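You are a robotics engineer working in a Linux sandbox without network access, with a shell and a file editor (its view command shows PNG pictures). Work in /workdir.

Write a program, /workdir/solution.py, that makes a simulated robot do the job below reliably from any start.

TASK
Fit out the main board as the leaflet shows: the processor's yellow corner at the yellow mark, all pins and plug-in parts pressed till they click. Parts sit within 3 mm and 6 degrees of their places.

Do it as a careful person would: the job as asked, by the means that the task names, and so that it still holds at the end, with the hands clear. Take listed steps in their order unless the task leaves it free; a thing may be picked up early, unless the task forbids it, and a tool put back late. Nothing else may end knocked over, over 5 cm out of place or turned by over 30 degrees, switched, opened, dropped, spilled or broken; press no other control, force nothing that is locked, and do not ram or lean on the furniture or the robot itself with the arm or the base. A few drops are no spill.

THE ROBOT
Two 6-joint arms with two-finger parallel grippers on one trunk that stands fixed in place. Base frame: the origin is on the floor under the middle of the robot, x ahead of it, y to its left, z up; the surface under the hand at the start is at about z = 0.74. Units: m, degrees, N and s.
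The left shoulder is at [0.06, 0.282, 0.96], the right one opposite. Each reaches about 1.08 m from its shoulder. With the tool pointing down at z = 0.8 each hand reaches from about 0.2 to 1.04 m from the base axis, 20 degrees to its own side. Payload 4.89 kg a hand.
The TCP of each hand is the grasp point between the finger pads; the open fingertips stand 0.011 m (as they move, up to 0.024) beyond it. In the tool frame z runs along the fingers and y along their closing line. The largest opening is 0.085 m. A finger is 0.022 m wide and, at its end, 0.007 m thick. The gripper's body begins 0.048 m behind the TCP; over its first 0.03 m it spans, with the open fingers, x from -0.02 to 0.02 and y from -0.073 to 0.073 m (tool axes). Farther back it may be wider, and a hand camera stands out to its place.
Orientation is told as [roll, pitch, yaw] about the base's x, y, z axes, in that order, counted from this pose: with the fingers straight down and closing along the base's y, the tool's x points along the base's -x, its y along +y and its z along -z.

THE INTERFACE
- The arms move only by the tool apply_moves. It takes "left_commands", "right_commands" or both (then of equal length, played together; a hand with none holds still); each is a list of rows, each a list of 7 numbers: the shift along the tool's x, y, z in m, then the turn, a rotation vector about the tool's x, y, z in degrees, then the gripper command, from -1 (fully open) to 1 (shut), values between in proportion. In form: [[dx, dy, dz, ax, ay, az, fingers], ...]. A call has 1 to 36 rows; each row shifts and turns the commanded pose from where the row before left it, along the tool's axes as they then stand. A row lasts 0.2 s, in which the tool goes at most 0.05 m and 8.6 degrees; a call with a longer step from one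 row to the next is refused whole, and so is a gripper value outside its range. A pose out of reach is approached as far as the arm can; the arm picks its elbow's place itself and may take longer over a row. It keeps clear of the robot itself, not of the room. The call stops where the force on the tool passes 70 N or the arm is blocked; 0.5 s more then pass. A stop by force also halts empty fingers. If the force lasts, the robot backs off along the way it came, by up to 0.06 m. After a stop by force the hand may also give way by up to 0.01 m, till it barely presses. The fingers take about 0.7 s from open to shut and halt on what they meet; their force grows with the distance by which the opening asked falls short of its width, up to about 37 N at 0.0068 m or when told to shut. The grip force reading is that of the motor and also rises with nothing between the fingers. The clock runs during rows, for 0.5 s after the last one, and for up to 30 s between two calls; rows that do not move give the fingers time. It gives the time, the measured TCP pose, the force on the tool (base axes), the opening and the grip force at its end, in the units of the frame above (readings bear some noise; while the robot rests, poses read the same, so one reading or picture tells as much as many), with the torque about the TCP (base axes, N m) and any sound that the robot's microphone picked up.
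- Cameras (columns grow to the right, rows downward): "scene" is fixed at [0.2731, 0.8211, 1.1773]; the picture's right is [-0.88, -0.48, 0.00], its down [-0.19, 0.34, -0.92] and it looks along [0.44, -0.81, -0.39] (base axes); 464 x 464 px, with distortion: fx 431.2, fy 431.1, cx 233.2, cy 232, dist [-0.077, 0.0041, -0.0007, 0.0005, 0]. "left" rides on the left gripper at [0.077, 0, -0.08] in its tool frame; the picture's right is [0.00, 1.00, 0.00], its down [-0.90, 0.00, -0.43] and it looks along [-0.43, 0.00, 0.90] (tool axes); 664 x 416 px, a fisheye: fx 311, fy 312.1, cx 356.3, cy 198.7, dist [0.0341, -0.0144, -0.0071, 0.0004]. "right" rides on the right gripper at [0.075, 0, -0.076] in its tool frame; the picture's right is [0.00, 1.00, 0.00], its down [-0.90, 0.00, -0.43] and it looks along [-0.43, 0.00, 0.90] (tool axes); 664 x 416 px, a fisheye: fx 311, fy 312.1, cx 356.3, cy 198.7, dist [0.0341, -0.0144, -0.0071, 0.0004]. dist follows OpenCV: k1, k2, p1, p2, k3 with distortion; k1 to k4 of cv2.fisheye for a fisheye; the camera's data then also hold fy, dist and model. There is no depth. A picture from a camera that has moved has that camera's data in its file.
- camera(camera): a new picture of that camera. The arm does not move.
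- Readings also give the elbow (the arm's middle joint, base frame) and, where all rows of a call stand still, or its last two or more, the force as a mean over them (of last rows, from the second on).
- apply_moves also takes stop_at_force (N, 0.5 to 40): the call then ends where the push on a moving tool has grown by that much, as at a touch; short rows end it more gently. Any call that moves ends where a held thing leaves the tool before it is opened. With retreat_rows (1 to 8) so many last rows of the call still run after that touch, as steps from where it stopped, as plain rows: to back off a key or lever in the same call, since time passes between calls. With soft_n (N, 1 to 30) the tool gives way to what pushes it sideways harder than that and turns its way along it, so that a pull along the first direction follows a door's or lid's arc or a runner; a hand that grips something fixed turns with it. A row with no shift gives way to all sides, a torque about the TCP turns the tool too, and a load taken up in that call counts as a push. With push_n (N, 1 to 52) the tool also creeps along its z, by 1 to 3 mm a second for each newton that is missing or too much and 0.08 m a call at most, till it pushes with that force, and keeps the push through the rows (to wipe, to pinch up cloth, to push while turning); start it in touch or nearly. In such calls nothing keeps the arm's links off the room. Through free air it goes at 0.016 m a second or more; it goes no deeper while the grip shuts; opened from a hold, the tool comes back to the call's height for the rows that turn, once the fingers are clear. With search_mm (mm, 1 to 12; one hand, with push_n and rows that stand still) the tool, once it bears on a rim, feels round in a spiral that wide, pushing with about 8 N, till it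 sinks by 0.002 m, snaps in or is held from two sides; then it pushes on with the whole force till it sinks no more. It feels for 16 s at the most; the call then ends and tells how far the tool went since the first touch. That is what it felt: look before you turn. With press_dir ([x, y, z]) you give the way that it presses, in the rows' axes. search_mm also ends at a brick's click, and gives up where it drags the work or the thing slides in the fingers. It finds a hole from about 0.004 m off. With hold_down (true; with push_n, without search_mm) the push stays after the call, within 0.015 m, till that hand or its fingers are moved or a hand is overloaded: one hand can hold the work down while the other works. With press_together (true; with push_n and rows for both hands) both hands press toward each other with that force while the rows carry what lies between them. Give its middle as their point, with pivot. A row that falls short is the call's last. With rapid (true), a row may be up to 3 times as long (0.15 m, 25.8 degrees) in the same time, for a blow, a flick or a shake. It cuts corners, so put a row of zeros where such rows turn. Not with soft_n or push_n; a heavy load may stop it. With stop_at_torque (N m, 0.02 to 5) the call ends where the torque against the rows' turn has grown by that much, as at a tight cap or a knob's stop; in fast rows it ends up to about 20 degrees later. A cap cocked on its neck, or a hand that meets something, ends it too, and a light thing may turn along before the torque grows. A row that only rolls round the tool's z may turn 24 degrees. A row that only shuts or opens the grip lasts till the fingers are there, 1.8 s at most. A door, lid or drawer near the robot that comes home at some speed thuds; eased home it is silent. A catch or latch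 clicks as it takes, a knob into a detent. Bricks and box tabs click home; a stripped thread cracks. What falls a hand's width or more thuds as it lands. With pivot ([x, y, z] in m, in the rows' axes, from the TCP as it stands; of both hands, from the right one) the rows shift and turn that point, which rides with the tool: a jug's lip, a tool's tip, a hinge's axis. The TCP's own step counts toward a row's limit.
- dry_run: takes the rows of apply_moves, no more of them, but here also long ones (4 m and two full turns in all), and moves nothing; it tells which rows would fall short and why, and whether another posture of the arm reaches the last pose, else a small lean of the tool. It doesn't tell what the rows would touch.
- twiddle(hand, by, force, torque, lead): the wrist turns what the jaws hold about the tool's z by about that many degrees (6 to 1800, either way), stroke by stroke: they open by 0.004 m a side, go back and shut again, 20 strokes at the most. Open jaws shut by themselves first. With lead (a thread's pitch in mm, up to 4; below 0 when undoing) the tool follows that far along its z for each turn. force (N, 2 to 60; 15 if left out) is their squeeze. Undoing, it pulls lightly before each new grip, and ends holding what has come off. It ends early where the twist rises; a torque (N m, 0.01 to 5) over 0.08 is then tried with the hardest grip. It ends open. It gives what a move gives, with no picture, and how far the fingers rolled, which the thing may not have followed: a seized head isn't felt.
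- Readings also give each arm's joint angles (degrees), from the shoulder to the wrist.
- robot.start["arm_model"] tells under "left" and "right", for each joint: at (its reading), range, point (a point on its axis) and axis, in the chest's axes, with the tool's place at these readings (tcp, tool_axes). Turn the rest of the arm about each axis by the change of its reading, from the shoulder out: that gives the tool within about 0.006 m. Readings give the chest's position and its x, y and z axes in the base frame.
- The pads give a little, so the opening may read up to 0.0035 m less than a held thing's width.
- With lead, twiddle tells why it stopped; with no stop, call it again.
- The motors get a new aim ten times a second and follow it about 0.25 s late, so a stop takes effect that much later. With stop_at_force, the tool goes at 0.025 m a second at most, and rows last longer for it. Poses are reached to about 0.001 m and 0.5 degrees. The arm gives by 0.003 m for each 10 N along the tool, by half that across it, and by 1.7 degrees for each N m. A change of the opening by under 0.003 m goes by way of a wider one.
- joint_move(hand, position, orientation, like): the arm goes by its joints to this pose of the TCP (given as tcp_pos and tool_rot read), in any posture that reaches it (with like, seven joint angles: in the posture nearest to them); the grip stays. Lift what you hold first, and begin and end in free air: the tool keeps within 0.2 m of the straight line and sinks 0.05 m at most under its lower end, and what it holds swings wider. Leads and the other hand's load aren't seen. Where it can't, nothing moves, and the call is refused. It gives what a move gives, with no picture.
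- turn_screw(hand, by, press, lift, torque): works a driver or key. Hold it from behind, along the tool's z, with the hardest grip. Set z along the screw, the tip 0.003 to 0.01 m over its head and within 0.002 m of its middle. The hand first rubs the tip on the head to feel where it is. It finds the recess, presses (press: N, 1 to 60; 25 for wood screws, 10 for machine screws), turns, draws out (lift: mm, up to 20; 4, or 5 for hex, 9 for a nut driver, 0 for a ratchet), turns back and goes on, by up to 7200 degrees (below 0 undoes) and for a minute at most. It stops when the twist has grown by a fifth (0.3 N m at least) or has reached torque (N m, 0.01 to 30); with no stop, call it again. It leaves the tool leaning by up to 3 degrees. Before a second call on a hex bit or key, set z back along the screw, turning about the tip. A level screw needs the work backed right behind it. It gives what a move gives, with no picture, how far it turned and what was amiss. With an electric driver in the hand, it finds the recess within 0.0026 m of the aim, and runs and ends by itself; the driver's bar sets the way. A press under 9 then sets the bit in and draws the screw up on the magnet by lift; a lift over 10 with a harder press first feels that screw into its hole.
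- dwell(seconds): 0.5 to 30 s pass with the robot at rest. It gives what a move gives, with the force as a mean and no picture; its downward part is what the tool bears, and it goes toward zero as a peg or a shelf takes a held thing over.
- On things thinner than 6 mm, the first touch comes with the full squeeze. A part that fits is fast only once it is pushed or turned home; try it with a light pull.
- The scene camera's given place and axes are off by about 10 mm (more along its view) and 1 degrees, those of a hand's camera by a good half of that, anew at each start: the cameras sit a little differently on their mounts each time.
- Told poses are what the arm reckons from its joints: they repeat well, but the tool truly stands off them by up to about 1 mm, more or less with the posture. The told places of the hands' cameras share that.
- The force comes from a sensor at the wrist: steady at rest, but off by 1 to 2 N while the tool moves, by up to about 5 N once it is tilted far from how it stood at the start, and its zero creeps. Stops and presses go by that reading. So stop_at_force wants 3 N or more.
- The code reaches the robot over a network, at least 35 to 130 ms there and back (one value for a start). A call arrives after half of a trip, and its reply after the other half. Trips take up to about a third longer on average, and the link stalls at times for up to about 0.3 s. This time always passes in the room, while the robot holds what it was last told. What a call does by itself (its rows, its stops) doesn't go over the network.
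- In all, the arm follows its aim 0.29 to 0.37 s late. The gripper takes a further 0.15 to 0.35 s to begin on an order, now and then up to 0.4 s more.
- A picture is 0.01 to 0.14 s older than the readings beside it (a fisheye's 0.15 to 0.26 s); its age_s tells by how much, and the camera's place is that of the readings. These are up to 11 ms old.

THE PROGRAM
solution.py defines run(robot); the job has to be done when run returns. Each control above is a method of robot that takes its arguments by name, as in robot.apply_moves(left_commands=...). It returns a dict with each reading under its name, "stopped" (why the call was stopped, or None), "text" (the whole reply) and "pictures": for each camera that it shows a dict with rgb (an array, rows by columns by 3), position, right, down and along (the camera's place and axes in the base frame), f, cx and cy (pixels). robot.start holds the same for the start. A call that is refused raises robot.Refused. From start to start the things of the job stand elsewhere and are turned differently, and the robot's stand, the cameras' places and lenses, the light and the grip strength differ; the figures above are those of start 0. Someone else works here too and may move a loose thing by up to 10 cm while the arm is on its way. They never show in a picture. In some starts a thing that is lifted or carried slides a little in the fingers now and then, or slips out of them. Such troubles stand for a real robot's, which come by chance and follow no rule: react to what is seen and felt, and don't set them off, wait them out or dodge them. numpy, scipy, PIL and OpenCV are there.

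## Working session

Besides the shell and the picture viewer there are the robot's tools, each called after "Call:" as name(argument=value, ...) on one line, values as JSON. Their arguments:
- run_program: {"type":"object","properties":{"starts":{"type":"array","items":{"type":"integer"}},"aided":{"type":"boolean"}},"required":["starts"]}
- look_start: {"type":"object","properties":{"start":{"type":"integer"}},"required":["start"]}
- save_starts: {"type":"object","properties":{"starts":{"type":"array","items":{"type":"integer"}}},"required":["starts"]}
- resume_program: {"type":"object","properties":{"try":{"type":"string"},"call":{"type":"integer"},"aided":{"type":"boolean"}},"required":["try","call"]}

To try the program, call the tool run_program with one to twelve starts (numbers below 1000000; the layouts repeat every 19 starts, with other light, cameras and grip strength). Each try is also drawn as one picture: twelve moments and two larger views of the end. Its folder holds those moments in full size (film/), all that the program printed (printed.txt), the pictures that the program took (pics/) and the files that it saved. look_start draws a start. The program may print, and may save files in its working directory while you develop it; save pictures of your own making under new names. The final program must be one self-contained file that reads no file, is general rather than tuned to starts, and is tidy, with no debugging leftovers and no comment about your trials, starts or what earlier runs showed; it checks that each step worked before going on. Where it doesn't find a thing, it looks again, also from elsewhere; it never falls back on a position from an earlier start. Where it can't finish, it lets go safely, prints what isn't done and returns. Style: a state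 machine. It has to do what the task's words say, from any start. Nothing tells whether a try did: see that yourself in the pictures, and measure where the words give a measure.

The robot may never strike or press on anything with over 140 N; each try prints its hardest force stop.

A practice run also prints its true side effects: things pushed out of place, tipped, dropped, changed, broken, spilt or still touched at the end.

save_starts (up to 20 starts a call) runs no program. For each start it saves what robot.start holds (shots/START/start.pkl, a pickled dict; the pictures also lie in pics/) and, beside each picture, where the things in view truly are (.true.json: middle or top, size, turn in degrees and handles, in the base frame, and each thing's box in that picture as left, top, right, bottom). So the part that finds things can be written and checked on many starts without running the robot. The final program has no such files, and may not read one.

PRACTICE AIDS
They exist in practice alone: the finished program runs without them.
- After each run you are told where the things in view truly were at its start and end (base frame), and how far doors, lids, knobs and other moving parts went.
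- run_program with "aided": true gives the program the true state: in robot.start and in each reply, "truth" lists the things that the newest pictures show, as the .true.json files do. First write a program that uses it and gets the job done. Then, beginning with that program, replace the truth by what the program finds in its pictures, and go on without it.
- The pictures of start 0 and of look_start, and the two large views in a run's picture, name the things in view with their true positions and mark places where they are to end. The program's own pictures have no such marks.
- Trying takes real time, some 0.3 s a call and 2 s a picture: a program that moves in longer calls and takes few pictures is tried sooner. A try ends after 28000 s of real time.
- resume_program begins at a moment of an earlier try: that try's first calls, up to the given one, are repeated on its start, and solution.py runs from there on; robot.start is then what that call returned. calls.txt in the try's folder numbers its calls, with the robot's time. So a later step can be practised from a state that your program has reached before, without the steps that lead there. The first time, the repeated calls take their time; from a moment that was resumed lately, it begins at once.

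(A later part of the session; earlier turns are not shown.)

```bash
cd /workdir; cat src/b_things.py
```

```text
# ---------------------------------------------------------------- what the things look like

PALETTE = {
    "black": (39, 37, 35), "dark": (15, 15, 15), "white": (168, 165, 152), "silver": (135, 130, 124),
    "grey": (84, 84, 84), "frame": (48, 49, 48), "green": (41, 75, 50), "blue": (51, 68, 113),
    "gold": (130, 95, 30), "yellow": (155, 128, 36), "red": (135, 45, 42), "orange": (135, 75, 32),
    "teal": (47, 98, 94), "purple": (86, 57, 109), "pad": (108, 108, 106), "rubber": (33, 33, 32),
    "slate": (62, 61, 58), "brass": (70, 48, 18), "pink": (150, 80, 100), "lime": (75, 110, 45), "sky": (55, 95, 130), "any": (110, 110, 110),
    "table": (170, 168, 150), "blue mat": (63, 82, 105), "green mat": (60, 81, 66), "grey mat": (118, 123, 116),
}
# How much brighter and how much darker a surface may look, as natural logarithms.
SHADING = {"silver": (0.3, 0.6), "gold": (0.35, 0.6), "slate": (0.4, 0.3), "brass": (0.4, 0.35), "black": (0.35, 0.5), "white": (0.2, 0.35), "grey": (0.15, 0.4),
           "table": (0.12, 0.35), "blue mat": (0.15, 0.4), "green mat": (0.12, 0.4), "grey mat": (0.15, 0.4)}
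COLOURS = np.array(list(PALETTE.values()), float)
COLOUR_INDEX = {name: index for index, name in enumerate(PALETTE)}
ANY, TABLE = COLOUR_INDEX["any"], COLOUR_INDEX["table"]
PAINT = 0.05


def finger_reach(opening):
    """How far the fingertips stand beyond the TCP."""
    return (np.sqrt(57.5 ** 2 - (opening / MM / 2 - 5.7) ** 2) - 33.0) * MM


@functools.lru_cache(maxsize=64)
def hand_shape(opening):
    """The gripper with its camera and wrist, in the tool frame."""
    half, tip = opening / MM / 2, finger_reach(opening) / MM
    root, knuckle = np.array([13.2, -77.5]), np.array([half + 7.5, tip - 44.5])
    swing = np.radians(heading(knuckle - root) - 49.94 - 6.7)
    crank = np.array([30.6, -83.5])
    crank_end, heel = crank + 31.7 * np.array([np.cos(swing), np.sin(swing)]), knuckle + (18, -6.5)

    def pad(near, far, colour):
        outline = [(-11, tip - 37.4), (11, tip - 37.4), (11, tip - 3.9), (9.9, tip - 1.2), (7.2, tip - 0.1),
                   (-7.2, tip - 0.1), (-9.9, tip - 1.2), (-11, tip - 3.9)]
        return Solid(outline, (half + near, half + far), colour, "y")

    finger = [pad(-0.1, 1.2, "rubber"), pad(1.2, 6.3, "pad"),
              block(15, (half + 6.3, half + 13.8), (tip - 45, tip - 6.3), "black", False),
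              link(root, knuckle, 6.5, (-17.7, 17.7), "black", "x"),
              link(root, root + (knuckle - root) * 0.58, 6.8, (-19.7, 19.7), "black", "x"),
              link(crank_end, heel, 6.5, (-13.7, 13.7), "black", "x"),
              link(knuckle, heel, 6.5, (-7.5, 7.5), "black", "x"),
              link(crank, crank_end, 8.5, (-7, 7), "black", "x")]
    palm = [(-19, -48), (19, -48), (43, -80), (38, -102), (-38, -102), (-43, -80)]
    body = [Solid(palm, (-14.7, 14.7), "black", "x", sharp=False),
            rod((0, 0), 80, (-290, -101), "black", sharp=False),
            block((-57, -29), 42, (-122, -82), "black", False)]
    camera = [block(28, 28, (-27, -1), "black", False).moved(shift(77, 0, -81) @ turn(Y, -25.5)),
              link((35, -128), (85, -100), 7, (-7, 7), "black", "y")]
    return Shape(finger + placed(finger, yaw=180) + body + camera)


def socket(name, colour=None):
    length, width, top, own_colour, hole = SOCKETS[name]
    return [block(length, width, (0, top), colour or own_colour), block(*hole, (top, top + PAINT), "dark", False)]


def fence(length, width, top, colour, wall=1.4):
    half = [block(length, (width / 2 - wall, width / 2), (0, top), colour),
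            block((length / 2 - wall, length / 2), width - 2 * wall, (0, top), colour)]
    return half + placed(half, yaw=180)


SOCKETS = {
    "buzzer": (15.2, 9.1, 8.2, "white", (10, 4.5)), "switch": (18.2, 10.5, 8.2, "red", (13, 6)),
    "coin cell": (24.8, 8, 10.3, "black", (20, 3)), "boot stick": (13.8, 7.5, 7.6, "silver", (9, 3)),
    "disk module": (19.3, 7.5, 7.1, "orange", (14, 2.5)), "security module": (21.2, 7.5, 7.1, "teal", (15, 2.5)),
    "memory card": (138.4, 6.6, 6, "blue", (133, 2)), "sound card": (6.7, 85.2, 9.3, "white", (2, 81)),
    "network card": (6.3, 26, 8.8, "black", (2, 21)),
}

# The leaflet's steps in their order: the part and where its foot ends up on the board.
STEPS = [
    ("processor", (35, 20, 5)), ("cooler", (35, 20, 9.7)),
    ("push pin", (-2.5, -17.5, 0.7)), ("push pin", (72.5, 57.5, 0.7)),
    ("push pin", (72.5, -17.5, 0.7)), ("push pin", (-2.5, 57.5, 0.7)),
    ("narrow heat sink", (100, 22, 1.7)), ("square heat sink", (-57, -17, 1.7)),
    ("switch", (-61, -52, 0.8)), ("buzzer", (-27, 58, 1.0)), ("coin cell", (-99, -20, 0.6)),
    ("disk module", (-97, -79, 0.7)), ("boot stick", (-99, -47, 0.7)), ("security module", (-59, -79, 0.7)),
    ("memory card", (35, -50, 0.9)), ("memory card", (35, -74, 0.9)),
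    ("sound card", (-102, 38, 0.7)), ("network card", (-64, 66, 0.7)),
]


def board_shape():
    """The bare board; z counts from the top of its sheet."""
    solids = [block(244, 206, (-19.6, -13), "frame", False), block((-112, 110), 184, (-13, -1.6), "frame", False),
              block((-115.5, 113.5), 191, (-1.6, 0), "green")]
    solids += [rod((x, y), 5.3, (0, 2), "silver") for x in (-111, 109) for y in (-91, 91)]
    capacitors = [(11 + 9.5 * i, 68) for i in range(6)] + [(81, 2 + 9 * i) for i in range(5)] \
        + [(-26, 10 + 10 * i) for i in range(3)]
    for centre in capacitors:
        solids += [rod(centre, 6, (0, 7.2), "black", sharp=False), rod(centre, 5.4, (7.2, 7.2 + PAINT), "silver")]
    for x, top, colour in (((-31, -15), 16, "silver"), ((-7, 24), 13, "blue"), ((33, 49), 16, "silver"),
                           ((57, 75), 18, "silver"), ((83, 97), 14, "purple")):
        solids += [block(x, (79, 97), (0, top), colour)]
    solids += placed([block(52, 9, (0, 8), "white")], 37, -89.7)
    solids += placed([block(44.5, 44.5, (0, 5), "white"), block(32, 32, (5, 5 + PAINT), "gold")], 35, 20)
    corner = [block((12, 22.2), (19.8, 22.2), (5, 8), "white"), block((19.8, 22.2), (12, 19.8), (5, 8), "white"),
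              rod((37.5, 37.5), 12.2, (0, 9.5), "black"), rod((37.5, 37.5), 4.8, (9.5, 9.5 + PAINT), "dark"),
              block((59.6, 62.4), 6, (0, 15), "black").moved(turn(Z, 45))]
    for yaw in (0, 90, 180, 270):
        solids += placed(corner, 35, 20, yaw=yaw)
    solids += placed(fence(18.8, 55, 4.6, "black") + [block(16, 52, (0, 1.5), "black", False)], 100, 22)
    solids += placed(fence(33, 33, 4.6, "black") + [block(30, 30, (0, 1.5), "black", False)], -57, -17)
    for name, (x, y, _) in STEPS:
        if name in SOCKETS:
            solids += placed(socket(name), x, y)
    return Shape(solids, 3.0)


def tray_shape(holders, extras):
    """A tray with its holders; z counts from the top of its plate."""
    solids = [s for name, (x, y, _), yaw in holders if name in SOCKETS for s in placed(socket(name, "grey"), x, y, yaw=yaw)]
    return Shape([block(150, 240, (-4, 0), "grey")] + solids + extras, 3.0)


def room_shape():
    """The bench with its mats and the other people's work; the origin is the middle of the blue mat."""
    solids = [block((-470, 450), 2400, (-30, 0), "table", False), block(334, 640, (0, 0.2), "blue mat"),
              block(334, (335, 900), (0, 0.2), "green mat"), block(334, (-1000, -335), (0, 0.2), "grey mat"),
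              block((-116, 16), (515, 625), (0, 25), "any", False), block((-146, 124), (-452, -368), (0, 14), "any", False),
              block((-132, 116), (-452, -384), (14, 40), "any", False),
              block((-100, 135), (-900, -485), (0, 75), "any", False)]
    key_caps = [(x, y) for x in (-122, -72, -22) for y in (372, 422, 472)] + [(43, 382), (43, 402), (34, 468), (52, 470)]
    solids += [rod(centre, 27, (0, 13), "any", sharp=False) for centre in key_caps]
    solids += [Solid([(170, 0), (330, 0), (330, 275)], span, "any", "y", sharp=False) for span in ((340, 700), (-800, -400))]
    return Shape(solids, 12.0)


def leaflet_shape():
    """The leaflet on its stand; the origin is the middle of its foot."""
    sheet = [block((0, 3), 420, (0, 297), "white"), block((-PAINT, 0), 390, (18, 285), "any", False)]
    return Shape([s.moved(turn(Y, 30)) for s in sheet], 8.0)


# Where the parts are kept on each tray: the part, the place of its foot and its turn.
HOLDERS = [
    [("switch", (-50, -97, 1.5), 0), ("buzzer", (0, -97, 1.5), 0), ("coin cell", (50, -97, 1.5), 0),
     ("disk module", (-50, -52, 1.5), 0), ("security module", (0, -52, 1.5), 0), ("boot stick", (50, -52, 1.5), 0),
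     ("network card", (9, 49, 1.5), -90), ("sound card", (-7, 100, 1.5), -90)],
    [("memory card", (-0.5, -94.5, 1.5), 0), ("memory card", (-0.5, -59.5, 1.5), 0), ("processor", (-52.3, 67.5, 13), 90)]
    + [("push pin", (x, -17.5, 1), 0) for x in (-57, -19, 19, 57)],
]
TRAYS = [
    tray_shape(HOLDERS[0], placed(fence(55, 18.8, 4.6, "grey"), -30, -5) + placed(fence(33, 33, 4.6, "grey"), 40, -5)),
    tray_shape(HOLDERS[1], placed([block(22, 22, (0, 13), "grey", False)], -52.3, 67.5)
               + [s for x in (-57, -19, 19, 57) for s in (rod((x, -17.5), 13.5, (0, 12), "grey"),
                                                          rod((x, -17.5), 4.8, (12, 12 + PAINT), "dark"))]),
]
BOARD, ROOM, LEAFLET = board_shape(), room_shape(), leaflet_shape()
PLACES = {BOARD: STEPS, **dict(zip(TRAYS, HOLDERS))}
MATS = Shape(ROOM.solids[1:4], 8.0)
BOARD_Z = TABLE_Z + 19.6 * MM


def bevelled(length, width, span, bevel, colour):
    """A box with its edges taken off, as two crossed prisms."""
    def octagon(x, y):
        half = np.array([(x, bevel - y), (x, y - bevel), (x - bevel, y), (bevel - x, y)])
        return np.vstack([half, -half])

    return [Solid(octagon(length / 2, width / 2), (span[0] + bevel, span[1] - bevel), colour),
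            Solid(octagon(width / 2, np.ptp(span) / 2) + (0, np.mean(span)), (bevel - length / 2, length / 2 - bevel), colour, "x")]


def finned(length, width, top, counts, colour, shade):
    """A block of square fins: they stand in each other's shade, and only their tops are bright."""
    xs, ys = [np.linspace(1.2 - size / 2, size / 2 - 1.2, n) for size, n in zip((length, width), counts)]
    cap = block(2.4, 2.4, (top, top + PAINT), colour)
    return [block(length, width, (0, top), shade)] + [cap.moved(shift(x, y)) for x in xs for y in ys]


def heat_sink_shape(length, width, top, counts):
    """Seen from the side, the fins stand on their base like the teeth of a comb."""
    xs, ys = [np.linspace(1.2 - size / 2, size / 2 - 1.2, n) for size, n in zip((length, width), counts)]
    rows = [(2.2, width + 2 * PAINT, shift(x=x)) for x in xs] + [(length + 2 * PAINT, 2.2, shift(y=y)) for y in ys]
    teeth = [block(x, y, z, "gold", sharp).moved(place) for x, y, place in rows
             for z, sharp in (((5, top - 6), False), ((top - 6, top - 0.2), True))]
    base = block(length + 2 * PAINT, width + 2 * PAINT, (-PAINT, 5.5), "gold")
    return Shape(finned(length, width, top, counts, "gold", "brass") + teeth + [base])


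def processor_shape():
    sheet = [(-18.75, -14), (-14, -18.75), (18.75, -18.75), (18.75, 18.75), (-18.75, 18.75)]
    return Shape([Solid(sheet, (0, 1.5), "green"), block(30.6, 30.6, (1.5, 4.7), "silver"),
                  Solid([(-15.3, -15.3), (-7, -15.3), (-15.3, -7)], (4.7, 4.7 + PAINT), "yellow")])


def cooler_shape():
    leg = [block((30, 49), 8, (0, 4), "silver"), rod((53.03, 0), 12, (0, 4), "silver"),
           rod((53.03, 0), 5.5, (4, 4 + PAINT), "dark")]
    return Shape(finned(50, 50, 34, (10, 10), "silver", "slate") + [s for k in range(4) for s in placed(leg, yaw=45 + 90 * k)])


def pin_shape():
    return Shape([rod((0, 0), 2.6, (0, 1.8), "white", sharp=False), rod((0, 0), 4.2, (1.8, 12.8), "white"),
                  rod((0, 0), 8.8, (12.8, 26.6), "white"), rod((0, 0), 12.6, (26.6, 42), "black")], 1.5)


def module_shape(colour, width, height, tab, notch, label):
    return Shape([*bevelled(width, 6.4, (7, height), 0.6, colour), block((-tab / 2, notch - 1), 2.4, (0, 7), colour),
                  block((notch + 1, tab / 2), 2.4, (0, 7), colour),
                  block(width - 4, (-3.2 - PAINT, -3.2), label, "white")], 1.5)


def memory_shape():
    solids = [block(133, 1.3, (5.3, 31), "green"), block((-66.5, -13), 1.3, (0, 5.3), "green"),
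              block((-11, 66.5), 1.3, (0, 5.3), "green")]
    solids += [block(x, 1.3 + 2 * PAINT, (0.9, 4.3), "gold") for x in ((-66, -15), (-10, 66))]
    solids += [block(11.3, 3.5, (12.6, 26.2), "black").moved(shift(15.8 * (k - 3.5))) for k in range(8)]
    return Shape(solids + [block((-58.1, -17.7), (-1.75 - PAINT, -1.75), (13.2, 25.5), "white")], 3.0)


def card_shape(colour, first, last, tab, notch, shoulder, jacks):
    solids = [block(1.6, (first, last), (shoulder, 56), colour), block(1.6, (-tab / 2, notch - 1), (0, shoulder), colour),
              block(1.6, (notch + 1, tab / 2), (0, shoulder), colour),
              block((-2, 16), (last + 0.1, last + 0.9), (11.5, 64), "silver")]
    solids += [block(1.6 + 2 * PAINT, y, (0.7, 3.8), "gold") for y in ((1 - tab / 2, notch - 2), (notch + 2, tab / 2 - 1))]
    chips = [((11.7, 25.5), (29.7, 43.5)), ((31.4, 36.9), (34, 43)), ((31, 39.4), (21.3, 26.3))]
    solids += [block((0.8, 2.3), np.add(y, first), z, "black") for y, z in chips]
    solids += [rod((first + 8.2 + 8 * k, 17.3), 4.4, (0.8, 6.4), "silver", "x") for k in range(3)]
    return Shape(solids + [block((0.8, top), (last - depth, last), z, shade) for top, depth, z, shade in jacks], 3.0)


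class Kind:
    """A sort of thing.

    turns: how many turns about its z axis look and fit the same.
    rests: the axes that often, then those that seldom point up when it lies about; capitals are negative axes,
        and v and w the diagonals between x and y.
    entry: how many mm its foot sinks into its place on the board.
    push: the force in N that surely makes it click, or 0 where it is only laid down.
    slips: the small moves after which it still looks much the same.
    flips: the turns after which it looks much the same but does not fit.
    pivot: the middle of its one striking piece, if the rest may point any way unnoticed.
    closings: the lines along which the fingers may squeeze it.
    inside: how many mm above its seat its foot is past all rims, if that is not just under the entry.
    button: the width in mm of a button on top, which is not to be pressed.
    shiny: whether it mirrors its surroundings, so that it is often hard to see.
    """

    def __init__(self, name, shape, turns=1, rests="z", entry=0.0, push=20.0, slips=(), flips=(), pivot=None,
                 closings=(X, Y, Z), inside=None, button=0.0, shiny=False):
        self.name, self.shape, self.entry, self.push, self.button = name, shape, entry * MM, push, button * MM
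        self.slips, self.flips, self.pivot, self.closings = slips, flips, pivot, closings
        self.flat, self.shiny = rests == "z", shiny
        self.inside = (inside or entry - 1.8) * MM
        self.card, self.disc = name.endswith("card"), name.endswith("cell")
        self.allowance = max(self.entry - 4 * MM, 0) if push else 5.5 * MM
        self.twins = turn(Z, np.arange(turns) * 360 / turns)
        ups = {"x": turn(Y, -90), "X": turn(Y, 90), "y": turn(X, 90), "Y": turn(X, -90), "z": np.eye(4), "Z": turn(X, 180),
               "v": turn(X, 90) @ turn(Z, 45), "w": turn(X, 90) @ turn(Z, -45)}
        self.rests = [np.array([ups[letter] for letter in group]) for group in rests.split()]

    def skin(self):
        """The surface that can come into view: points, normals and colours."""
        points, normals, colours = [column[:4000] for column in self.shape.skin]
        if self.flat:
            rays = points + normals * MM - 10 * Z
            bare = self.shape.cast(10 * Z, unit(rays))[0] > np.linalg.norm(rays, axis=1)
            points, normals, colours = points[bare], normals[bare], colours[bare]
        return points.astype(np.float32), normals.astype(np.float32), colours

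    def bulk(self):
        """The shape without its small details."""
        return Shape([s for s, radius in zip(self.shape.solids, self.shape.radii) if radius > 2 * MM], self.shape.step / MM)

    def righted(self, T):
        """T itself; but a disc may have rolled unnoticed, so its lowest point is taken for its foot."""
        middle, axis = self.shape.middle, T[:3, 1]
        return frame(apply(T, middle), Z - axis[2] * axis + 1e-3 * T[:3, 2], axis) @ pose(-middle) if self.disc else T

    def odd(self, poses):
        """Whether each pose is one that the thing seldom rests in."""
        ups = (self.rests[0][:, None] @ self.twins)[..., 2, :3].reshape(-1, 3)
        return (poses[..., 2, :3] @ ups.T).max(-1) < 0.85

    def turn_between(self, A, poses):
        """By how many degrees each pose is turned from A or from the nearest of its twins."""
        traces = np.einsum("tij,...ij->...t", (A @ self.twins)[:, :3, :3], poses[..., :3, :3]).max(-1)
        return np.degrees(np.arccos(np.clip((traces - 1) / 2, -1, 1)))


def fin_slips(pitch, height):
    """The shifts and tilts that bring the tops of the fins onto their neighbours."""
    ways = (X, -X, Y, -Y)
    return [turn(way, np.degrees(pitch / height)) for way in ways] + [shift(*way * pitch) for way in ways]


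HALF_TURN = [turn(Z, 180)]
SOUND_JACKS = [(13, 16, (15 + 12.3 * k, 26 + 12.3 * k), shade) for k, shade in enumerate(("pink", "lime", "sky"))]
PARTS = {kind.name: kind for kind in [
    Kind("sound card", card_shape("red", -41, 57, 80, 24, 9, SOUND_JACKS), 1, "zxX yZ", 8.6),
    Kind("network card", card_shape("blue", -45, 29, 20, 4.5, 9, [(13, 16, (16, 34.3), "silver")]), 1, "zxX YZ", 8.1),
    Kind("memory card", memory_shape(), 1, "z yY", 5.1, flips=HALF_TURN),
    Kind("processor", processor_shape(), 1, "z Z", 3, 0, flips=turn(Z, [90, 180, 270]), closings=(X, Y), inside=6.5),
    Kind("boot stick", Shape([block(9, 2.6, (0, 7), "silver"), *bevelled(16, 8, (7, 40), 1.6, "yellow")], 1.5),
         2, "zy xZ", 6.9),
    Kind("disk module", module_shape("purple", 24, 40, 14, 3, (25.5, 35)), 1, "zyY xX", 6.4, flips=HALF_TURN),
    Kind("security module", module_shape("teal", 20, 28, 16, -3, (14.5, 24)), 1, "zyY xX", 6.4, flips=HALF_TURN),
    Kind("narrow heat sink", heat_sink_shape(14, 50, 22, (3, 10)), 2, "zx Z", 2.9, slips=fin_slips(5.5, 22),
         flips=[shift(z=22) @ turn(Y, 180)]),
    Kind("square heat sink", heat_sink_shape(28, 28, 20, (6, 6)), 4, "z xZ", 2.9, slips=fin_slips(5.1, 20),
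         flips=[shift(z=20) @ turn(Y, 180)], closings=(X, Z)),
    Kind("switch", Shape([block(12.9, 5.2, (0, 8), "black"), *bevelled(19.6, 13.8, (8, 21.6), 0.6, "red"),
                          rod((0, 0), 9, (21.6, 23.5), "silver")], 1.5), 2, "zxy Z", 7.4, closings=(X, Y), button=9),
    Kind("cooler", cooler_shape(), 4, "z Zx", 5.3, 0, fin_slips(5.3, 34), closings=(X,)),
    Kind("push pin", pin_shape(), 12, "zx Z", 13, 30, pivot=34.3 * Z, closings=(X, Z), inside=6.2),
    Kind("coin cell", Shape([rod((0, 10), 20, (-1.6, 1.6), "silver", "y")], 1.5), 2, "zy", 9.7, shiny=True),
    Kind("buzzer", Shape([block(10, 4, (0, 8), "black"), rod((0, 0), 13.6, (8, 21.3), "black"),
                          rod((0, 0), 3, (21.3, 21.3 + PAINT), "silver")], 1.5), 2, "zxyvw Z", 7.2,
         slips=turn(Z, [20, -20, 45, 90, -45]), closings=turn(Z, np.arange(0, 180, 30))[:, :3, 0]),
]}


def stocked(carrier, load):
    """The board or a tray as it looks with a list of (shape, pose) on it."""
    return Kind("carrier", Shape(carrier.solids + [s.moved(T) for shape, T in load for s in shape.solids], 3.0), flips=HALF_TURN)


# The parts that tell the two trays apart at first sight.
TRAY_MARKS = [[(PARTS[name].shape, shift(*place) @ turn(Z, yaw)) for name, place, yaw in holders]
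              for holders in (HOLDERS[0][2:6], HOLDERS[1][:3])]
```

```bash
cd /workdir; cat src/e_arms.py
```

```text
# ---------------------------------------------------------------- the arms

WIDEST, EMPTY = 0.085, 0.3 * MM
SHOULDER, TRUNK_ROOM, SHOULDER_ROOM = np.array([0.06, -0.42, 0.96]), 0.21, 0.275
UPPER_ARM, FOREARM, WRIST_OFFSET, WRIST_LINK, TOOL_LENGTH = 0.425, 0.392, 0.134, 0.1, 0.242
JOINT_RANGES = np.array([(-60, 100), (-40, 85), (12, 158), (-60, 267), (14, 166), (-172, 172)])
ROW_SHIFT, ROW_TURN, MOST_ROWS = 0.045, 8.3, 36


class Setback(Exception):
    """A step did not go as planned."""


class Slipped(Setback):
    """A part has left the fingers."""


class Displaced(Setback):
    """The board is no longer where it was."""


def hand_points(millimetres):
    """Points that fence in a gripper with this opening: close-set ones on the fingers, and wide-set ones behind."""
    opening = millimetres * MM
    solids, border = hand_shape(opening).solids, finger_reach(opening) - 30 * MM
    clouds = []
    for step, chosen in ((3 * MM, solids[:3] + solids[8:11]), (9 * MM, solids)):
        points = [np.vstack([s.corners(), s.edges(step)[:, 0], s.skin(1.3 * step)[0]]) for s in chosen]
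        clouds.append(np.vstack([p[np.argsort(-np.abs(p).sum(1))] for p in points]))
    fingers, body = clouds[0][clouds[0][:, 2] > border], clouds[1][(clouds[1][:, 2] <= border) & (clouds[1][:, 2] > -0.17)]
    return thinned(fingers, 3 * MM).astype(np.float32), thinned(body, 10 * MM).astype(np.float32)


class Hand:
    """One arm with its gripper and its camera, as last read.

    asked is the opening that it was told, load the thing that it holds, weight the downward force on it,
    and exit the pose to which it has to draw back before it goes elsewhere.
    """

    def __init__(self, name, start):
        self.name = name
        self.side = 1 if name == "left" else -1
        self.mirror = np.array([1, -self.side, 1])
        self.home = pose((0.42, 0.5 * self.side, 1.0)) @ DOWN
        self.read(start)
        self.lens = Lens(start["pictures"][name], self.pose)
        self.asked, self.load, self.exit = WIDEST, None, None

    def read(self, reply):
        tilt = Rotation.from_euler("xyz", reply[self.name + "_tool_rot"], degrees=True).as_matrix()
        self.pose = pose(reply[self.name + "_tcp_pos"], tilt @ DOWN[:3, :3])
        self.opening = round(float(np.clip(reply[self.name + "_opening"], 0, WIDEST)), 4)
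        self.weight = -reply[self.name + "_contact_force"][2]

    def joints(self, tools):
        """The joint angles for tool poses; NaN where they are out of reach."""
        tool_x, tool_z, place = [tools[..., :3, column] * self.mirror for column in (0, 2, 3)]
        wrist = place - TOOL_LENGTH * tool_z - SHOULDER
        with np.errstate(invalid="ignore"):
            swing = np.arctan2(wrist[..., 1], wrist[..., 0]) \
                - np.arcsin(WRIST_OFFSET / np.hypot(wrist[..., 0], wrist[..., 1]))
            ahead = np.stack([np.cos(swing), np.sin(swing), 0 * swing], -1)
            across = np.cross(Z, ahead)
            strut = unit(np.cross(tool_z, across))
            heel = wrist - WRIST_LINK * strut
            far, high = dot(heel, ahead), heel[..., 2]
            bend = np.arccos((far ** 2 + high ** 2 - UPPER_ARM ** 2 - FOREARM ** 2) / (2 * UPPER_ARM * FOREARM))
            lean = np.arctan2(far, high) - np.arctan2(FOREARM * np.sin(bend), UPPER_ARM + FOREARM * np.cos(bend))
            return np.degrees(np.stack([
                swing, lean, bend, lean + bend + np.arctan2(strut[..., 2], dot(strut, ahead)),
                np.arccos(dot(tool_z, across)), np.arctan2(dot(np.cross(-strut, tool_x), tool_z), dot(-strut, tool_x))], -1))

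    def posture(self, joints):
        """For joint angles: the tool's pose, and the centres and radii of balls that fill the arm."""
        swing, lean, bend, nod, flex, roll = np.moveaxis(np.radians(joints)[..., None], -2, 0)
        ahead = np.cos(swing) * X + np.sin(swing) * Y
        across = np.cross(Z, ahead)
        elbow = SHOULDER + UPPER_ARM * (np.sin(lean) * ahead + np.cos(lean) * Z)
        heel = elbow + FOREARM * (np.sin(lean + bend) * ahead + np.cos(lean + bend) * Z) + WRIST_OFFSET * across
        strut = np.cos(nod - lean - bend) * ahead + np.sin(nod - lean - bend) * Z
        tool_z = np.cos(flex) * across + np.sin(flex) * np.cross(across, strut)
        tool_x = -np.cos(roll) * strut - np.sin(roll) * np.cross(tool_z, strut)
        wrist = heel + WRIST_LINK * strut
        place = wrist + TOOL_LENGTH * tool_z
        limbs = [(SHOULDER + WRIST_OFFSET * across, elbow + WRIST_OFFSET * across, 0.065, 6),
                 (elbow, heel - WRIST_OFFSET * across, 0.055, 8),
                 (heel - 0.15 * across, heel, 0.054, 4), (heel - 0.02 * strut, wrist, 0.054, 3),
                 (wrist - 0.02 * tool_z, place - 0.125 * tool_z, 0.048, 4)]
        centres = [(a + (b - a) * share) * self.mirror for a, b, _, count in limbs for share in np.linspace(0, 1, count)]
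        tool_x, tool_z, place = tool_x * self.mirror, tool_z * self.mirror, place * self.mirror
        return frame(place, tool_z, np.cross(tool_z, tool_x)), np.stack(centres, -2), \
            np.concatenate([[radius] * count for _, _, radius, count in limbs])

    def arm(self, tools):
        return self.posture(self.joints(tools))[1:]

    def balls(self, tools):
        """The centres and radii of balls that fill the arm, the gripper and its load."""
        half, tip = max(self.opening, self.asked) / MM / 2, finger_reach(self.opening) / MM
        own = [(0, 0, -80, 48), (79, 0, -93, 26), (55, 0, -115, 22), (-43, 0, -102, 29)] \
            + [(0, side * (half + out), tip - back, radius) for side in (-1, 1) for out, back, radius in ((14, 48, 27), (5, 14, 18))]
        own = np.array(own) * MM
        if self.load:
            centres, radii = self.load.shape.balls
            own = np.vstack([own, np.column_stack([apply(self.load.local, centres), radii])])
        centres, radii = self.arm(tools)
        return np.concatenate([centres, carried(tools, own[:, :3])], -2), np.r_[radii, own[:, 3]]

    def outline(self):
        """Points that roughly fence in the gripper and its load, in the tool frame."""
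        points = [p for opening in (self.opening, self.asked) for p in hand_points(round(opening / MM))]
        if self.load:
            points.append(apply(self.load.local, self.load.shape.cloud))
        points = np.vstack(points)
        return thinned(points[np.argsort(-points[:, 2])], 14 * MM)

    def leeway(self, tools):
        """How many degrees the joint nearest to its limit has left; below zero the pose is out of reach."""
        joints = self.joints(tools)
        left = np.minimum(joints - JOINT_RANGES[:, 0], JOINT_RANGES[:, 1] - joints).min(-1)
        ends = carried(tools, np.array([(0, 0, -TOOL_LENGTH), (0, 0, 0), (0.06, 0, -0.09)]))
        clear = (np.hypot(ends[..., 0], ends[..., 1]).min(-1) > TRUNK_ROOM) \
            & (np.linalg.norm(ends[..., 0, :] - SHOULDER * (1, self.side, 1), axis=-1) > SHOULDER_ROOM)
        return np.where(clear, np.nan_to_num(left, nan=-99), -99)


def gap_between(one, other):
    """The least distance between two sets of balls."""
    (A, a), (B, b) = one, other
    squares = dot(A, A)[..., None] + dot(B, B)[..., None, :] - 2 * A @ B.swapaxes(-1, -2)
    return np.nan_to_num(np.min(np.sqrt(np.abs(squares)) - a[:, None] - b, (-1, -2)), nan=-1)


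def divided(poses, step):
    """The same way with poses put in between, so that no step is too long."""
    way = [poses[0]]
    for A, B in zip(poses, poses[1:]):
        count = max(1, int(np.ceil(max(distance_between(A, B) / step, angle_between(A, B) / ROW_TURN))))
        way += [blend(A, B, (k + 1) / count) for k in range(count)]
    return way


class Rig:
    """The robot's controls, in terms of poses in the base frame."""

    def __init__(self, robot):
        self.robot = robot
        self.hands = [Hand(name, robot.start) for name in ("left", "right")]
        self.clicked = False

    def other(self, hand):
        return self.hands[hand is self.hands[0]]

    def play(self, hand, way, rest=1, step=ROW_SHIFT, **options):
        """Moves a hand through a list of poses and rests for some rows; gives why it stopped, if it did."""
        way = divided([hand.pose, *way], step)
        steps = [inverse(A) @ B for A, B in zip(way, way[1:])] + [np.eye(4)] * rest
        fingers = float(np.clip(1 - 2 * hand.asked / WIDEST, -1, 1))
        rows = [[*map(float, T[:3, 3]), *map(float, np.degrees(rotation_vector(T))), fingers] for T in steps]
        opening, stopped = hand.opening, None
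        for first in range(0, len(rows), MOST_ROWS):
            stopped = self.send(hand, rows[first:first + MOST_ROWS], **options)
            if stopped:
                break
        if hand.load and hand.opening < opening - 0.5 * MM:
            self.send(hand, [[0.0] * 6 + [fingers]] * 4)
        for one in self.hands:
            if one.load and one.opening < EMPTY:
                raise Slipped(f"the {one.load.kind.name} slipped out of the fingers")
        return stopped

    def send(self, hand, rows, **options):
        try:
            reply = self.robot.apply_moves(**{hand.name + "_commands": rows}, **options)
        except self.robot.Refused as refusal:
            raise Setback(f"a move was refused: {refusal}") from None
        for one in self.hands:
            one.read(reply)
        for sound in re.findall(r"\b(snap|click|pop)", " ".join(re.findall(r"heard:.*", reply["text"]))):
            self.clicked = sound != "pop"
        return reply["stopped"]

    def move(self, hand, way, rest=1, step=ROW_SHIFT, within=0.012):
        """A move through free air, which has to arrive."""
        stopped = self.play(hand, way, rest, step)
        if stopped or distance_between(hand.pose, way[-1]) > within or angle_between(hand.pose, way[-1]) > within / 0.003:
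            raise Setback(f"the {hand.name} hand fell short: {stopped or 'it came too near the robot or the end of its reach'}")

    def feel(self, hand, way, force, step=0.005):
        """A move that ends at a touch; gives by how much it fell short."""
        self.play(hand, way, step=step, stop_at_force=force)
        return distance_between(hand.pose, way[-1])

    def push(self, hand, direction, force, rows, way=(), **options):
        """Keeps up a push while the hand goes its way, if any, and then rests for some rows."""
        along = [float(share) for share in direction @ hand.pose[:3, :3]]
        self.play(hand, way, rows, 0.004, push_n=force, press_dir=along, **options)

    def ease(self, hand, goal):
        """A short move that always takes up the play in the joints from the same side."""
        before = hand.posture(hand.joints(lifted(goal, 5 * MM)) + (0.15, 0, 0, 0, 0.3, 0.3))[0]
        self.move(hand, [before, before, goal], rest=2, step=0.008)

    def withdraw(self, hand):
        if hand.exit is not None:
            goal, hand.exit = hand.exit, None
            self.play(hand, [goal], rest=2, step=0.008)

    def open_to(self, hand, opening):
        hand.asked = min(opening, WIDEST)
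        self.play(hand, [], rest=3)

    def picture(self, hand):
        other = self.other(hand)
        rgb = self.robot.camera(camera=hand.name)["pictures"][hand.name]["rgb"]
        loads = [(one.load.shape, one.load.pose) for one in self.hands if one.load]
        return View(rgb, hand.lens, hand.pose, hand.opening, [(hand_shape(other.opening), other.pose), *loads])
```

```bash
cd /workdir; cat exp/why.py; echo ------; cat exp/drop.py; echo ------; cat exp/log.py; echo -----; cat dev/step.sh; ls runs | tail -12
```

```text
def run(robot):
    r=robot.apply_moves(left_commands=[[0,0,0,0,0,0,0.4]])
    print({k:r[k] for k in r if 'joint' in k or 'tcp' in k or 'elbow' in k})
    A=pose(r['left_tcp_pos'],Rotation.from_euler('xyz',r['left_tool_rot'],degrees=True).as_matrix()@DOWN[:3,:3])
    d=A[:3,:3].T@np.array([0,0,-0.01])
    print(robot.dry_run(left_commands=[[*map(float,d),0,0,0,0.4]]*4)['text'][:900])
------
Dev.cap=3600; Dev.dropped=set(); Dev.rng=None
@wrap(Rig,'move')
def _(old,rig,hand,way,*a,**k):
    j=Dev.job
    if Dev.rng is None: Dev.rng=np.random.default_rng(int(rig.robot.start['pictures']['left']['rgb'].sum()))
    if hand.load and len(way)>(4 if j.task.kind.disc else 7) and j.task.step not in Dev.dropped and not rig.other(hand).load:
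        Dev.dropped.add(j.task.step); n=j.task.kind.name
        if Dev.rng.random()<{'push pin':0.2,'coin cell':1.0,'memory card':0.3}.get(n,0.4):
            m=int(min(len(way)-1,Dev.rng.integers(3,20)))
            old(rig,hand,way[:m]); P('DROP',n,'at',f1(hand.load.middle*1e3))
            load,hand.load=hand.load,None; rig.open_to(hand,hand.opening+0.012); rig.play(hand,[lifted(hand.pose,0.02)]); hand.load=load
            rig.open_to(hand,0)
            P('DROP did not fall'); way=way[m:]
    return old(rig,hand,way,*a,**k)
------

import os,pickle,time,traceback,resource
class Dev:
    cap=2300; out=None; clock=0.0; calls=0; events=[]; job=None; truth=None; crops=[]
def P(*a): print('%7.1f #%d'%(Dev.clock,Dev.calls),*a,file=Dev.out,flush=True)
def f1(v): return '('+' '.join('%.1f'%x for x in np.ravel(v))+')'
def d6(A,B,c=None):
    c=A[:3,3] if c is None else c; t=twist_between(A,B,c); return f1(t[:3]*1e3)+f1(np.degrees(t[3:]))
def shape_name(sh):
    for n,k in PARTS.items():
        if k.shape is sh: return n
    for n,s in dict(ROOM=ROOM,LEAFLET=LEAFLET,BOARD=BOARD,T0=TRAYS[0],T1=TRAYS[1]).items():
        if s is sh: return n
    return 2*(sh.solids[0].span[0]+0.1*MM)
def named(sc): return [(shape_name(s),T) for s,T in sc]
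def vrec(v): return dict(call=v.call,hand=v.hand,tool=v.tool,opening=v.opening,others=named(v.others),mount=v.lens.mount)
def gdesc(g,T):
    t=T@g['tool']; tip=apply(g['tool'],(0,0,finger_reach(g['width'])))*1e3
    return 'w%.0f tip(%.0f,%.0f,%.0f) v%.1f t%.0f g%.1f s%.1f c%.1f'%(g['width']*1e3,*tip,g['cover']*1e3,np.degrees(np.arccos(min(1,-t[2,2]))),g['gap']*1e3,g['shortfall']*1e3,g['cost'])
class Tap:
    def __init__(s,r): s.r=r; s.start=r.start; s.Refused=r.Refused
    def apply_moves(s,**k):
        Dev.calls+=1; r=s.r.apply_moves(**k); Dev.clock=r['clock']; Dev.last=r; return r
    def camera(s,**k):
        Dev.calls+=1; r=s.r.camera(**k); Dev.truth=r.get('truth'); return r
def wrap(cls,name):
    def deco(f):
        old=getattr(cls,name); setattr(cls,name,lambda *a,**k:f(old,*a,**k))
    return deco
@wrap(Rig,'picture')
def _(old,rig,hand):
    v=old(rig,hand); v.call=Dev.calls; v.hand=hand.name; return v
@wrap(Rig,'send')
def _(old,rig,hand,rows,**o):
    a=hand.pose; op=hand.opening; st=old(rig,hand,rows,**o); heard=re.findall(r'heard:.*',Dev.last['text']); t=Dev.job.task
    if st or heard or o or abs(op-hand.opening)>0.0003:
        w=''
        if t.part is not None and t.step[1] and Dev.job.calibrated and hand.load and o: w='at '+d6(Dev.job.target,t.part.pose)
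        P('    ',hand.name[0],len(rows),{k:v for k,v in o.items() if k!='press_dir'},'moved',f1((hand.pose-a)[:3,3]*1e3),w,'F',f1(Dev.last[hand.name+'_contact_force']),'op %.1f/%.1f'%(Dev.last[hand.name+'_opening']*1e3,hand.asked*1e3),(st or '')[:150].replace('the force on the tool changed by as much as was asked','TOUCH').replace('; the commanded pose is now the measured one',''),heard or '')
    return st
@wrap(Rig,'move')
def _(old,rig,hand,way,*a,**k):
    try: old(rig,hand,way,*a,**k)
    except Setback as e:
        if 'short' in str(e): P('     SHORT',d6(way[-1],hand.pose),'joints',f1(hand.joints(hand.pose)),'least leeway %.0f'%hand.leeway(np.array(way)).min(),Dev.last['text'][:200].replace('\n',' '))
        raise
    if distance_between(hand.pose,way[-1])>0.004: P('     off by',d6(way[-1],hand.pose))
def event(tag,part,views,T,before,**k):
    b=Dev.job.bench; sc=b.scene(part)
    f=Fit(part.shape,T,views,(1e-3,)*6,sc,(2,))
    Dev.events.append(dict(tag=tag,name=part.kind.name,pose=T,before=before,views=[vrec(v) for v in views],scene=named(sc),clock=Dev.clock,calls=Dev.calls,score=f.score,**k))
    tr=''
    if Dev.truth:
        c=apply(T,part.shape.middle); n={'cooler':'finned cooler','switch':'start button block','buzzer':'beeper'}.get(part.kind.name,part.kind.name); L=[t for t in Dev.truth if t['name']==n and 'centre' in t]
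        if L: t=min(L,key=lambda t:np.linalg.norm(c-t['centre'])); tr=' truth%s tilt %.0f/%s'%(f1((t['centre']-c)*1e3),np.degrees(np.arccos(min(1,T[2,2]))),t.get('tilt'))
    return 'ev%d score %.2f/%.0f%s'%(len(Dev.events)-1,f.score,f.seen,tr)
@wrap(Bench,'sight')
def _(old,b,part,views):
    A=part.pose; ok=old(b,part,views); P('   sight',ok,'held' if part.base else '',d6(A,part.pose,apply(A,part.shape.middle)),event('sight',part,views,part.pose,A,ok=ok)); return ok
@wrap(Bench,'seek')
def _(old,b,kind,views,c,seat):
    p=old(b,kind,views,c,seat); q=p or Thing(kind.shape,pose(c),kind); P('   seek',f1(c*1e3),p and f1(p.middle*1e3),event('seek',q,views,q.pose,q.pose,centre=c,seat=seat,ok=bool(p))); return p
@wrap(Bench,'anchor')
def _(old,b,views,c):
    A=b.board.pose; r=old(b,views,c); P('   anchor',d6(A,b.board.pose,c),[d6(v.tool,w.tool,c) for v in views for w in r if w.call==v.call],'elev',[int(np.degrees(np.arcsin(unit(v.eye-c)[2]))) for v in views],'dist',[int(1e3*np.linalg.norm(v.eye-c)) for v in views]); return r
@wrap(Bench,'measure_load')
def _(old,b,hand,views,*a):
    p=hand.load; A=p.pose; ok=old(b,hand,views,*a); P('   load',ok,d6(A,p.pose),event('load',p,views,p.pose,A,ok=ok,tool=hand.pose,opening=hand.opening)); return ok
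@wrap(Bench,'measure_fitted')
def _(old,b,part,seat,views):
    f=old(b,part,seat,views); x=misplacement(part.kind,f.pose,seat); P('   fitted',part.kind.name,'beside %.1f height %.1f tilt %.1f'%(x[0]*1e3,x[1]*1e3,x[2]),d6(seat,f.pose),event('fitted',part,views,f.pose,seat)); return f
@wrap(Bench,'take_stock')
def _(old,b,views,wanted):
    old(b,views,wanted); P('   stock',len(views),'views; missing',[n for n in set(wanted) if len(b.loose(PARTS[n]))<wanted.count(n)],'mounts',[d6(h.lens.told,h.lens.mount) for h in Dev.job.rig.hands])
    Dev.events.append(dict(tag='stock',views=[vrec(v) for v in views],scene=named(b.scene()),clock=Dev.clock,calls=Dev.calls))
@wrap(Rig,'play')
def _(old,rig,hand,way,rest=1,step=ROW_SHIFT,**o):
    r=old(rig,hand,way,rest,step,**o)
    if rest==2 and step==0.008: Dev.w=hand.weight
    if rest==3 and step==0.004 and not o and hand.load: P('     lift',hand.load.kind.name,'%.1f'%(hand.weight-Dev.w))
    return r
@wrap(Job,'make_plan')
def _(old,j,hands):
    p=old(j,hands); P('   plan',p and '%s %.1f [%s]%s'%(p.hand.name,p.cost,gdesc(p.grip,j.task.part.pose),'' if p.taken is None else ' HO [%s]'%gdesc(p.taken,j.target))); return p
for _s in State:
    if _s is not State.DONE:
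        def _w(old,j,_s=_s):
            P('==' if _s is State.CHOOSE else ' ',_s.name,j.setback if _s is State.RECOVER else '','%s cpu %.0f mem %.0f'%(j.undone[:1],time.process_time(),resource.getrusage(0).ru_maxrss/1e3) if _s is State.CHOOSE else gdesc(j.task.grip,j.target) if _s is State.ALIGN else gdesc(j.task.plan.taken,j.target) if _s is State.HAND_OVER else '')
            if _s is State.CHOOSE: pickle.dump(Dev.events,open('events.pkl','wb'))
            if Dev.clock>Dev.cap and _s not in (State.FINISH,State.RECOVER) and not any(h.load for h in j.rig.hands): P('CAPPED'); return State.FINISH
            r=old(j)
            if _s is State.GIVE_UP and j.calibrated and j.undone and j.task.step[1]:
                P('SKIPPED',j.task.step); STEPS.remove(j.task.step); return State.CHOOSE
            return r
        wrap(Job,_s.name.lower())(_w)
def run(robot):
    Dev.out=open('log.txt','w'); t0=time.time(); Dev.job=Job(Tap(robot))
    try: Dev.job.run()
    except Exception: P(traceback.format_exc()); print(traceback.format_exc()[-400:])
    pickle.dump(Dev.events,open('events.pkl','wb'))
    P('END real %.0f cpu %.0f mem %.0f'%(time.time()-t0,time.process_time(),resource.getrusage(resource.RUSAGE_SELF).ru_maxrss/1e3))
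-----
# step.sh RUN name : log lines of the steps with that name
awk -v n="$2" '/== CHOOSE/{on=index($0,"[(\047" n)>0} on' /workdir/runs/$1/log.txt | grep -v "3 {} moved.*/[0-9.]*  *$\|anchor\|APPROACH\|LOOK\|CARRY" | sed 's/; the commanded.*//; s/stopped in row//; s/(left hand): //; s/(right hand): //; s/stop_at_force/sf/'
025_start69
025_start70
025_start71
025_start72
025_start73
025_start74
025_start75
025_start76
025_start77
mock_start1
mock_start5
mock_start8
```

```bash
cd /workdir; sh dev/step.sh runs/025_start70 coin 2>&1 | cut -c1-190 | head -90
```

```text
awk: fatal: cannot open file `/workdir/runs/runs/025_start70/log.txt' for reading: No such file or directory
```

```bash
cd /workdir; sh dev/step.sh 025_start70 coin 2>&1 | cut -c1-200 | head -70
```

```text
  923.6 #417 == CHOOSE  [('coin cell', (-99, -20, 0.6))] cpu 174 mem 468
  923.6 #417    plan left 6.7 [w3 tip(-0,0,12) v4.1 t0 g6.5 s0.0 c4.5]
  933.9 #422    sight True held (0.1 -0.4 1.2)(0.0 0.2 0.2) ev49 score 0.46/44
  933.9 #422    plan left 6.3 [w3 tip(-0,0,12) v4.1 t0 g6.5 s0.0 c4.0]
  933.9 #422   PICK  
  938.4 #424      l 7 {'sf': 5} moved (-0.1 0.0 -27.5)  F (-0.4 1.4 -0.8) op 16.3/16.2  
  942.6 #426      lift coin cell 0.6
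  942.6 #426   ALIGN  w3 tip(0,0,12) v4.1 t0 g6.5 s0.0 c2.1
  944.9 #427 DROP coin cell at (515.2 124.9 809.8)
  950.8 #431   RECOVER the coin cell slipped out of the fingers 
  950.8 #431   SEARCH  
  955.7 #435    seek (515.5 124.7 755.0) (567.5 108.2 763.1) ev50 score 0.60/64
  955.7 #435    plan left 39.1 [w20 tip(-0,-1,20) v3.7 t22 g4.0 s0.7 c17.1]
  967.3 #440    sight True  (0.1 0.1 -1.7)(-3.0 -8.8 -175.7) ev51 score 0.52/61
  967.3 #440    plan left 39.3 [w20 tip(0,2,1) v2.5 t29 g4.0 s0.0 c17.3]
  967.3 #440   PICK  
  972.5 #442      l 7 {'sf': 5} moved (-4.7 -12.6 -24.2)  F (1.3 0.2 0.9) op 27.9/28.0  7 TOUCH
  973.7 #443      l 4 {'sf': 4} moved (0.0 -0.2 0.1)  F (0.6 0.1 0.5) op 27.9/28.0  3 TOUCH
  978.7 #446      lift coin cell 0.5
  978.7 #446   SET_DOWN  
  984.8 #448      l 12 {'sf': 3.5} moved (0.8 0.4 -26.7) at (-161.0 -12.1 -19.1)(-94.0 -47.4 -95.1) F (0.9 0.8 0.1) op 19.6/0.0  11 TOUCH
  988.3 #450    plan left 34.4 [w20 tip(0,0,1) v2.4 t14 g6.5 s0.2 c18.1] HO [w3 tip(-7,0,20) v3.7 t45 g6.5 s0.0 c7.3]
  996.4 #454    sight True  (0.4 0.0 0.0)(0.3 -0.9 -69.0) ev52 score 0.52/51
  996.4 #454    plan left 34.9 [w20 tip(0,0,1) v2.4 t13 g6.5 s0.2 c18.6] HO [w3 tip(-7,0,20) v3.7 t45 g6.5 s0.0 c7.3]
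 1000.5 #456    sight True  (0.2 0.2 -0.1)(-0.2 -0.0 -115.6) ev53 score 0.49/68
 1000.5 #456    plan left 35.1 [w20 tip(0,0,1) v2.4 t13 g6.5 s0.2 c18.9] HO [w3 tip(-7,0,20) v3.7 t45 g6.5 s0.0 c7.3]
 1004.7 #458    sight True  (0.0 0.3 -0.3)(-1.4 1.2 -1.8) ev54 score 0.51/73
 1004.7 #458    plan left 37.0 [w20 tip(0,0,1) v2.4 t11 g6.5 s0.6 c20.7] HO [w3 tip(-7,0,20) v3.7 t45 g6.5 s0.0 c7.3]
 1004.7 #458   PICK  
 1009.7 #460      l 7 {'sf': 5} moved (3.0 3.1 -24.7)  F (1.0 1.3 -0.7) op 32.5/32.6  
 1011.2 #461      l 4 {'sf': 4} moved (-0.1 -0.2 -1.0)  F (0.3 1.2 -0.4) op 32.5/32.6  4 TOUCH
 1016.5 #464      lift coin cell 1.3
 1016.5 #464   HAND_OVER  w3 tip(-7,0,20) v3.7 t45 g6.5 s0.0 c7.3
 1027.2 #470    load True (0.0 0.1 -0.2)(0.1 -0.1 0.0) ev55 score 0.54/38
 1030.6 #472      r 6 {'sf': 4} moved (0.4 12.4 -15.7)  F (-0.7 0.1 1.8) op 13.1/13.2  
 1037.7 #475   ALIGN  w3 tip(-7,0,20) v3.7 t45 g6.5 s0.0 c7.3
 1050.1 #481    load True (0.1 0.4 0.6)(0.0 -0.1 -0.0) ev56 score 0.44/20
 1050.1 #481   SEAT  
 1055.7 #483      r 11 {'sf': 4} moved (-0.2 -0.4 -12.7) at (0.0 -0.6 0.6)(0.2 0.2 -0.0) F (-1.2 1.1 4.2) op 3.2/0.0  
 1057.7 #484      r 7 {'push_n': 13, 'soft_n': 2} moved (0.0 0.2 -0.3) at (0.3 -0.7 0.2)(-0.3 -0.2 0.2) F (-2.1 1.1 13.5) op 3.2/0.0  
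 1059.6 #485      r 6 {'push_n': 22, 'soft_n': 4} moved (0.1 0.4 -0.8) at (0.5 -0.1 -0.6)(0.1 -0.5 0.3) F (-1.6 1.7 22.9) op 3.2/0.0  
 1059.6 #485   RELEASE  
 1064.0 #487   VERIFY  
 1064.0 #489    fitted coin cell beside 0.2 height -0.2 tilt 0.4 (-0.1 -0.2 -0.2)(0.4 0.1 -0.7) ev57 score 0.62/40
 1064.0 #489   PRESS  
 1076.9 #493      r 8 {'sf': 4} moved (-0.6 -0.4 -11.5)  F (0.6 -0.5 2.5) op 0.0/0.0  7 TOUCH
 1079.2 #494      r 8 {'push_n': 27.0} moved (1.1 1.1 -1.8)  F (-2.9 -1.8 27.4) op 0.0/0.0  
 1081.1 #495   VERIFY  
 1081.1 #497    fitted coin cell beside 0.2 height -0.5 tilt 0.5 (-0.1 -0.1 -0.5)(0.3 -0.5 -0.0) ev58 score 0.42/16
 1081.1 #497   PRESS  
 1085.6 #499      r 8 {'sf': 4} moved (-0.2 1.3 -11.7)  F (0.2 -0.2 1.9) op 0.0/0.0  6 TOUCH
 1087.8 #500      r 8 {'push_n': 34.0} moved (1.3 2.3 -1.7)  F (-3.6 -1.8 36.6) op 0.0/0.0  
 1089.7 #501   VERIFY  
 1089.7 #503    fitted coin cell beside 0.3 height -0.3 tilt 0.6 (-0.1 -0.3 -0.3)(0.6 -0.3 -0.0) ev59 score 0.38/11
 1089.7 #503   PRESS  
 1094.2 #505      r 8 {'sf': 4} moved (0.2 0.8 -11.7)  F (0.2 -0.8 1.5) op 0.0/0.0  6 TOUCH
 1096.5 #506      r 8 {'push_n': 41.0} moved (1.8 3.3 -1.8)  F (-4.3 0.2 40.2) op 0.0/0.0  
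 1098.3 #507   VERIFY  
 1098.3 #509    fitted coin cell beside 0.2 height -0.1 tilt 0.3 (0.1 0.2 -0.1)(-0.3 0.0 0.2) ev60 score 0.38/14
 1098.3 #509    plan left 7.3 [w3 tip(0,-0,12) v4.1 t0 g6.5 s0.0 c5.1]
 1115.7 #515    sight True  (-0.8 -0.1 0.7)(0.4 1.3 -0.8) ev61 score 0.60/32
 1115.7 #515    plan left 6.4 [w3 tip(0,-0,12) v4.1 t1 g6.5 s0.0 c4.1]
 1115.7 #515   PICK  
 1120.6 #517      l 7 {'sf': 5} moved (-0.1 -0.1 -27.9)  F (-0.4 0.7 -0.5) op 16.0/16.2  
 1124.7 #519      lift coin cell -0.1
 1124.7 #519   ALIGN  w3 tip(0,-0,12) v4.1 t0 g6.5 s0.0 c2.3
 1133.6 #524    load True (-0.3 -0.2 0.2)(-0.0 0.0 0.1) ev62 score 0.53/24
 1133.6 #524   SEAT  
 1138.8 #526      l 11 {'sf': 4} moved (-0.1 0.0 -13.5) at (0.1 0.2 0.5)(0.3 0.0 0.2) F (0.4 1.0 2.3) op 3.2/0.0  
 1140.9 #527      l 7 {'push_n': 13, 'soft_n': 2} moved (0.2 0.0 -0.4) at (0.4 0.1 0.1)(0.2 -0.1 0.1) F (-2.2 0.5 14.3) op 3.2/0.0  
```

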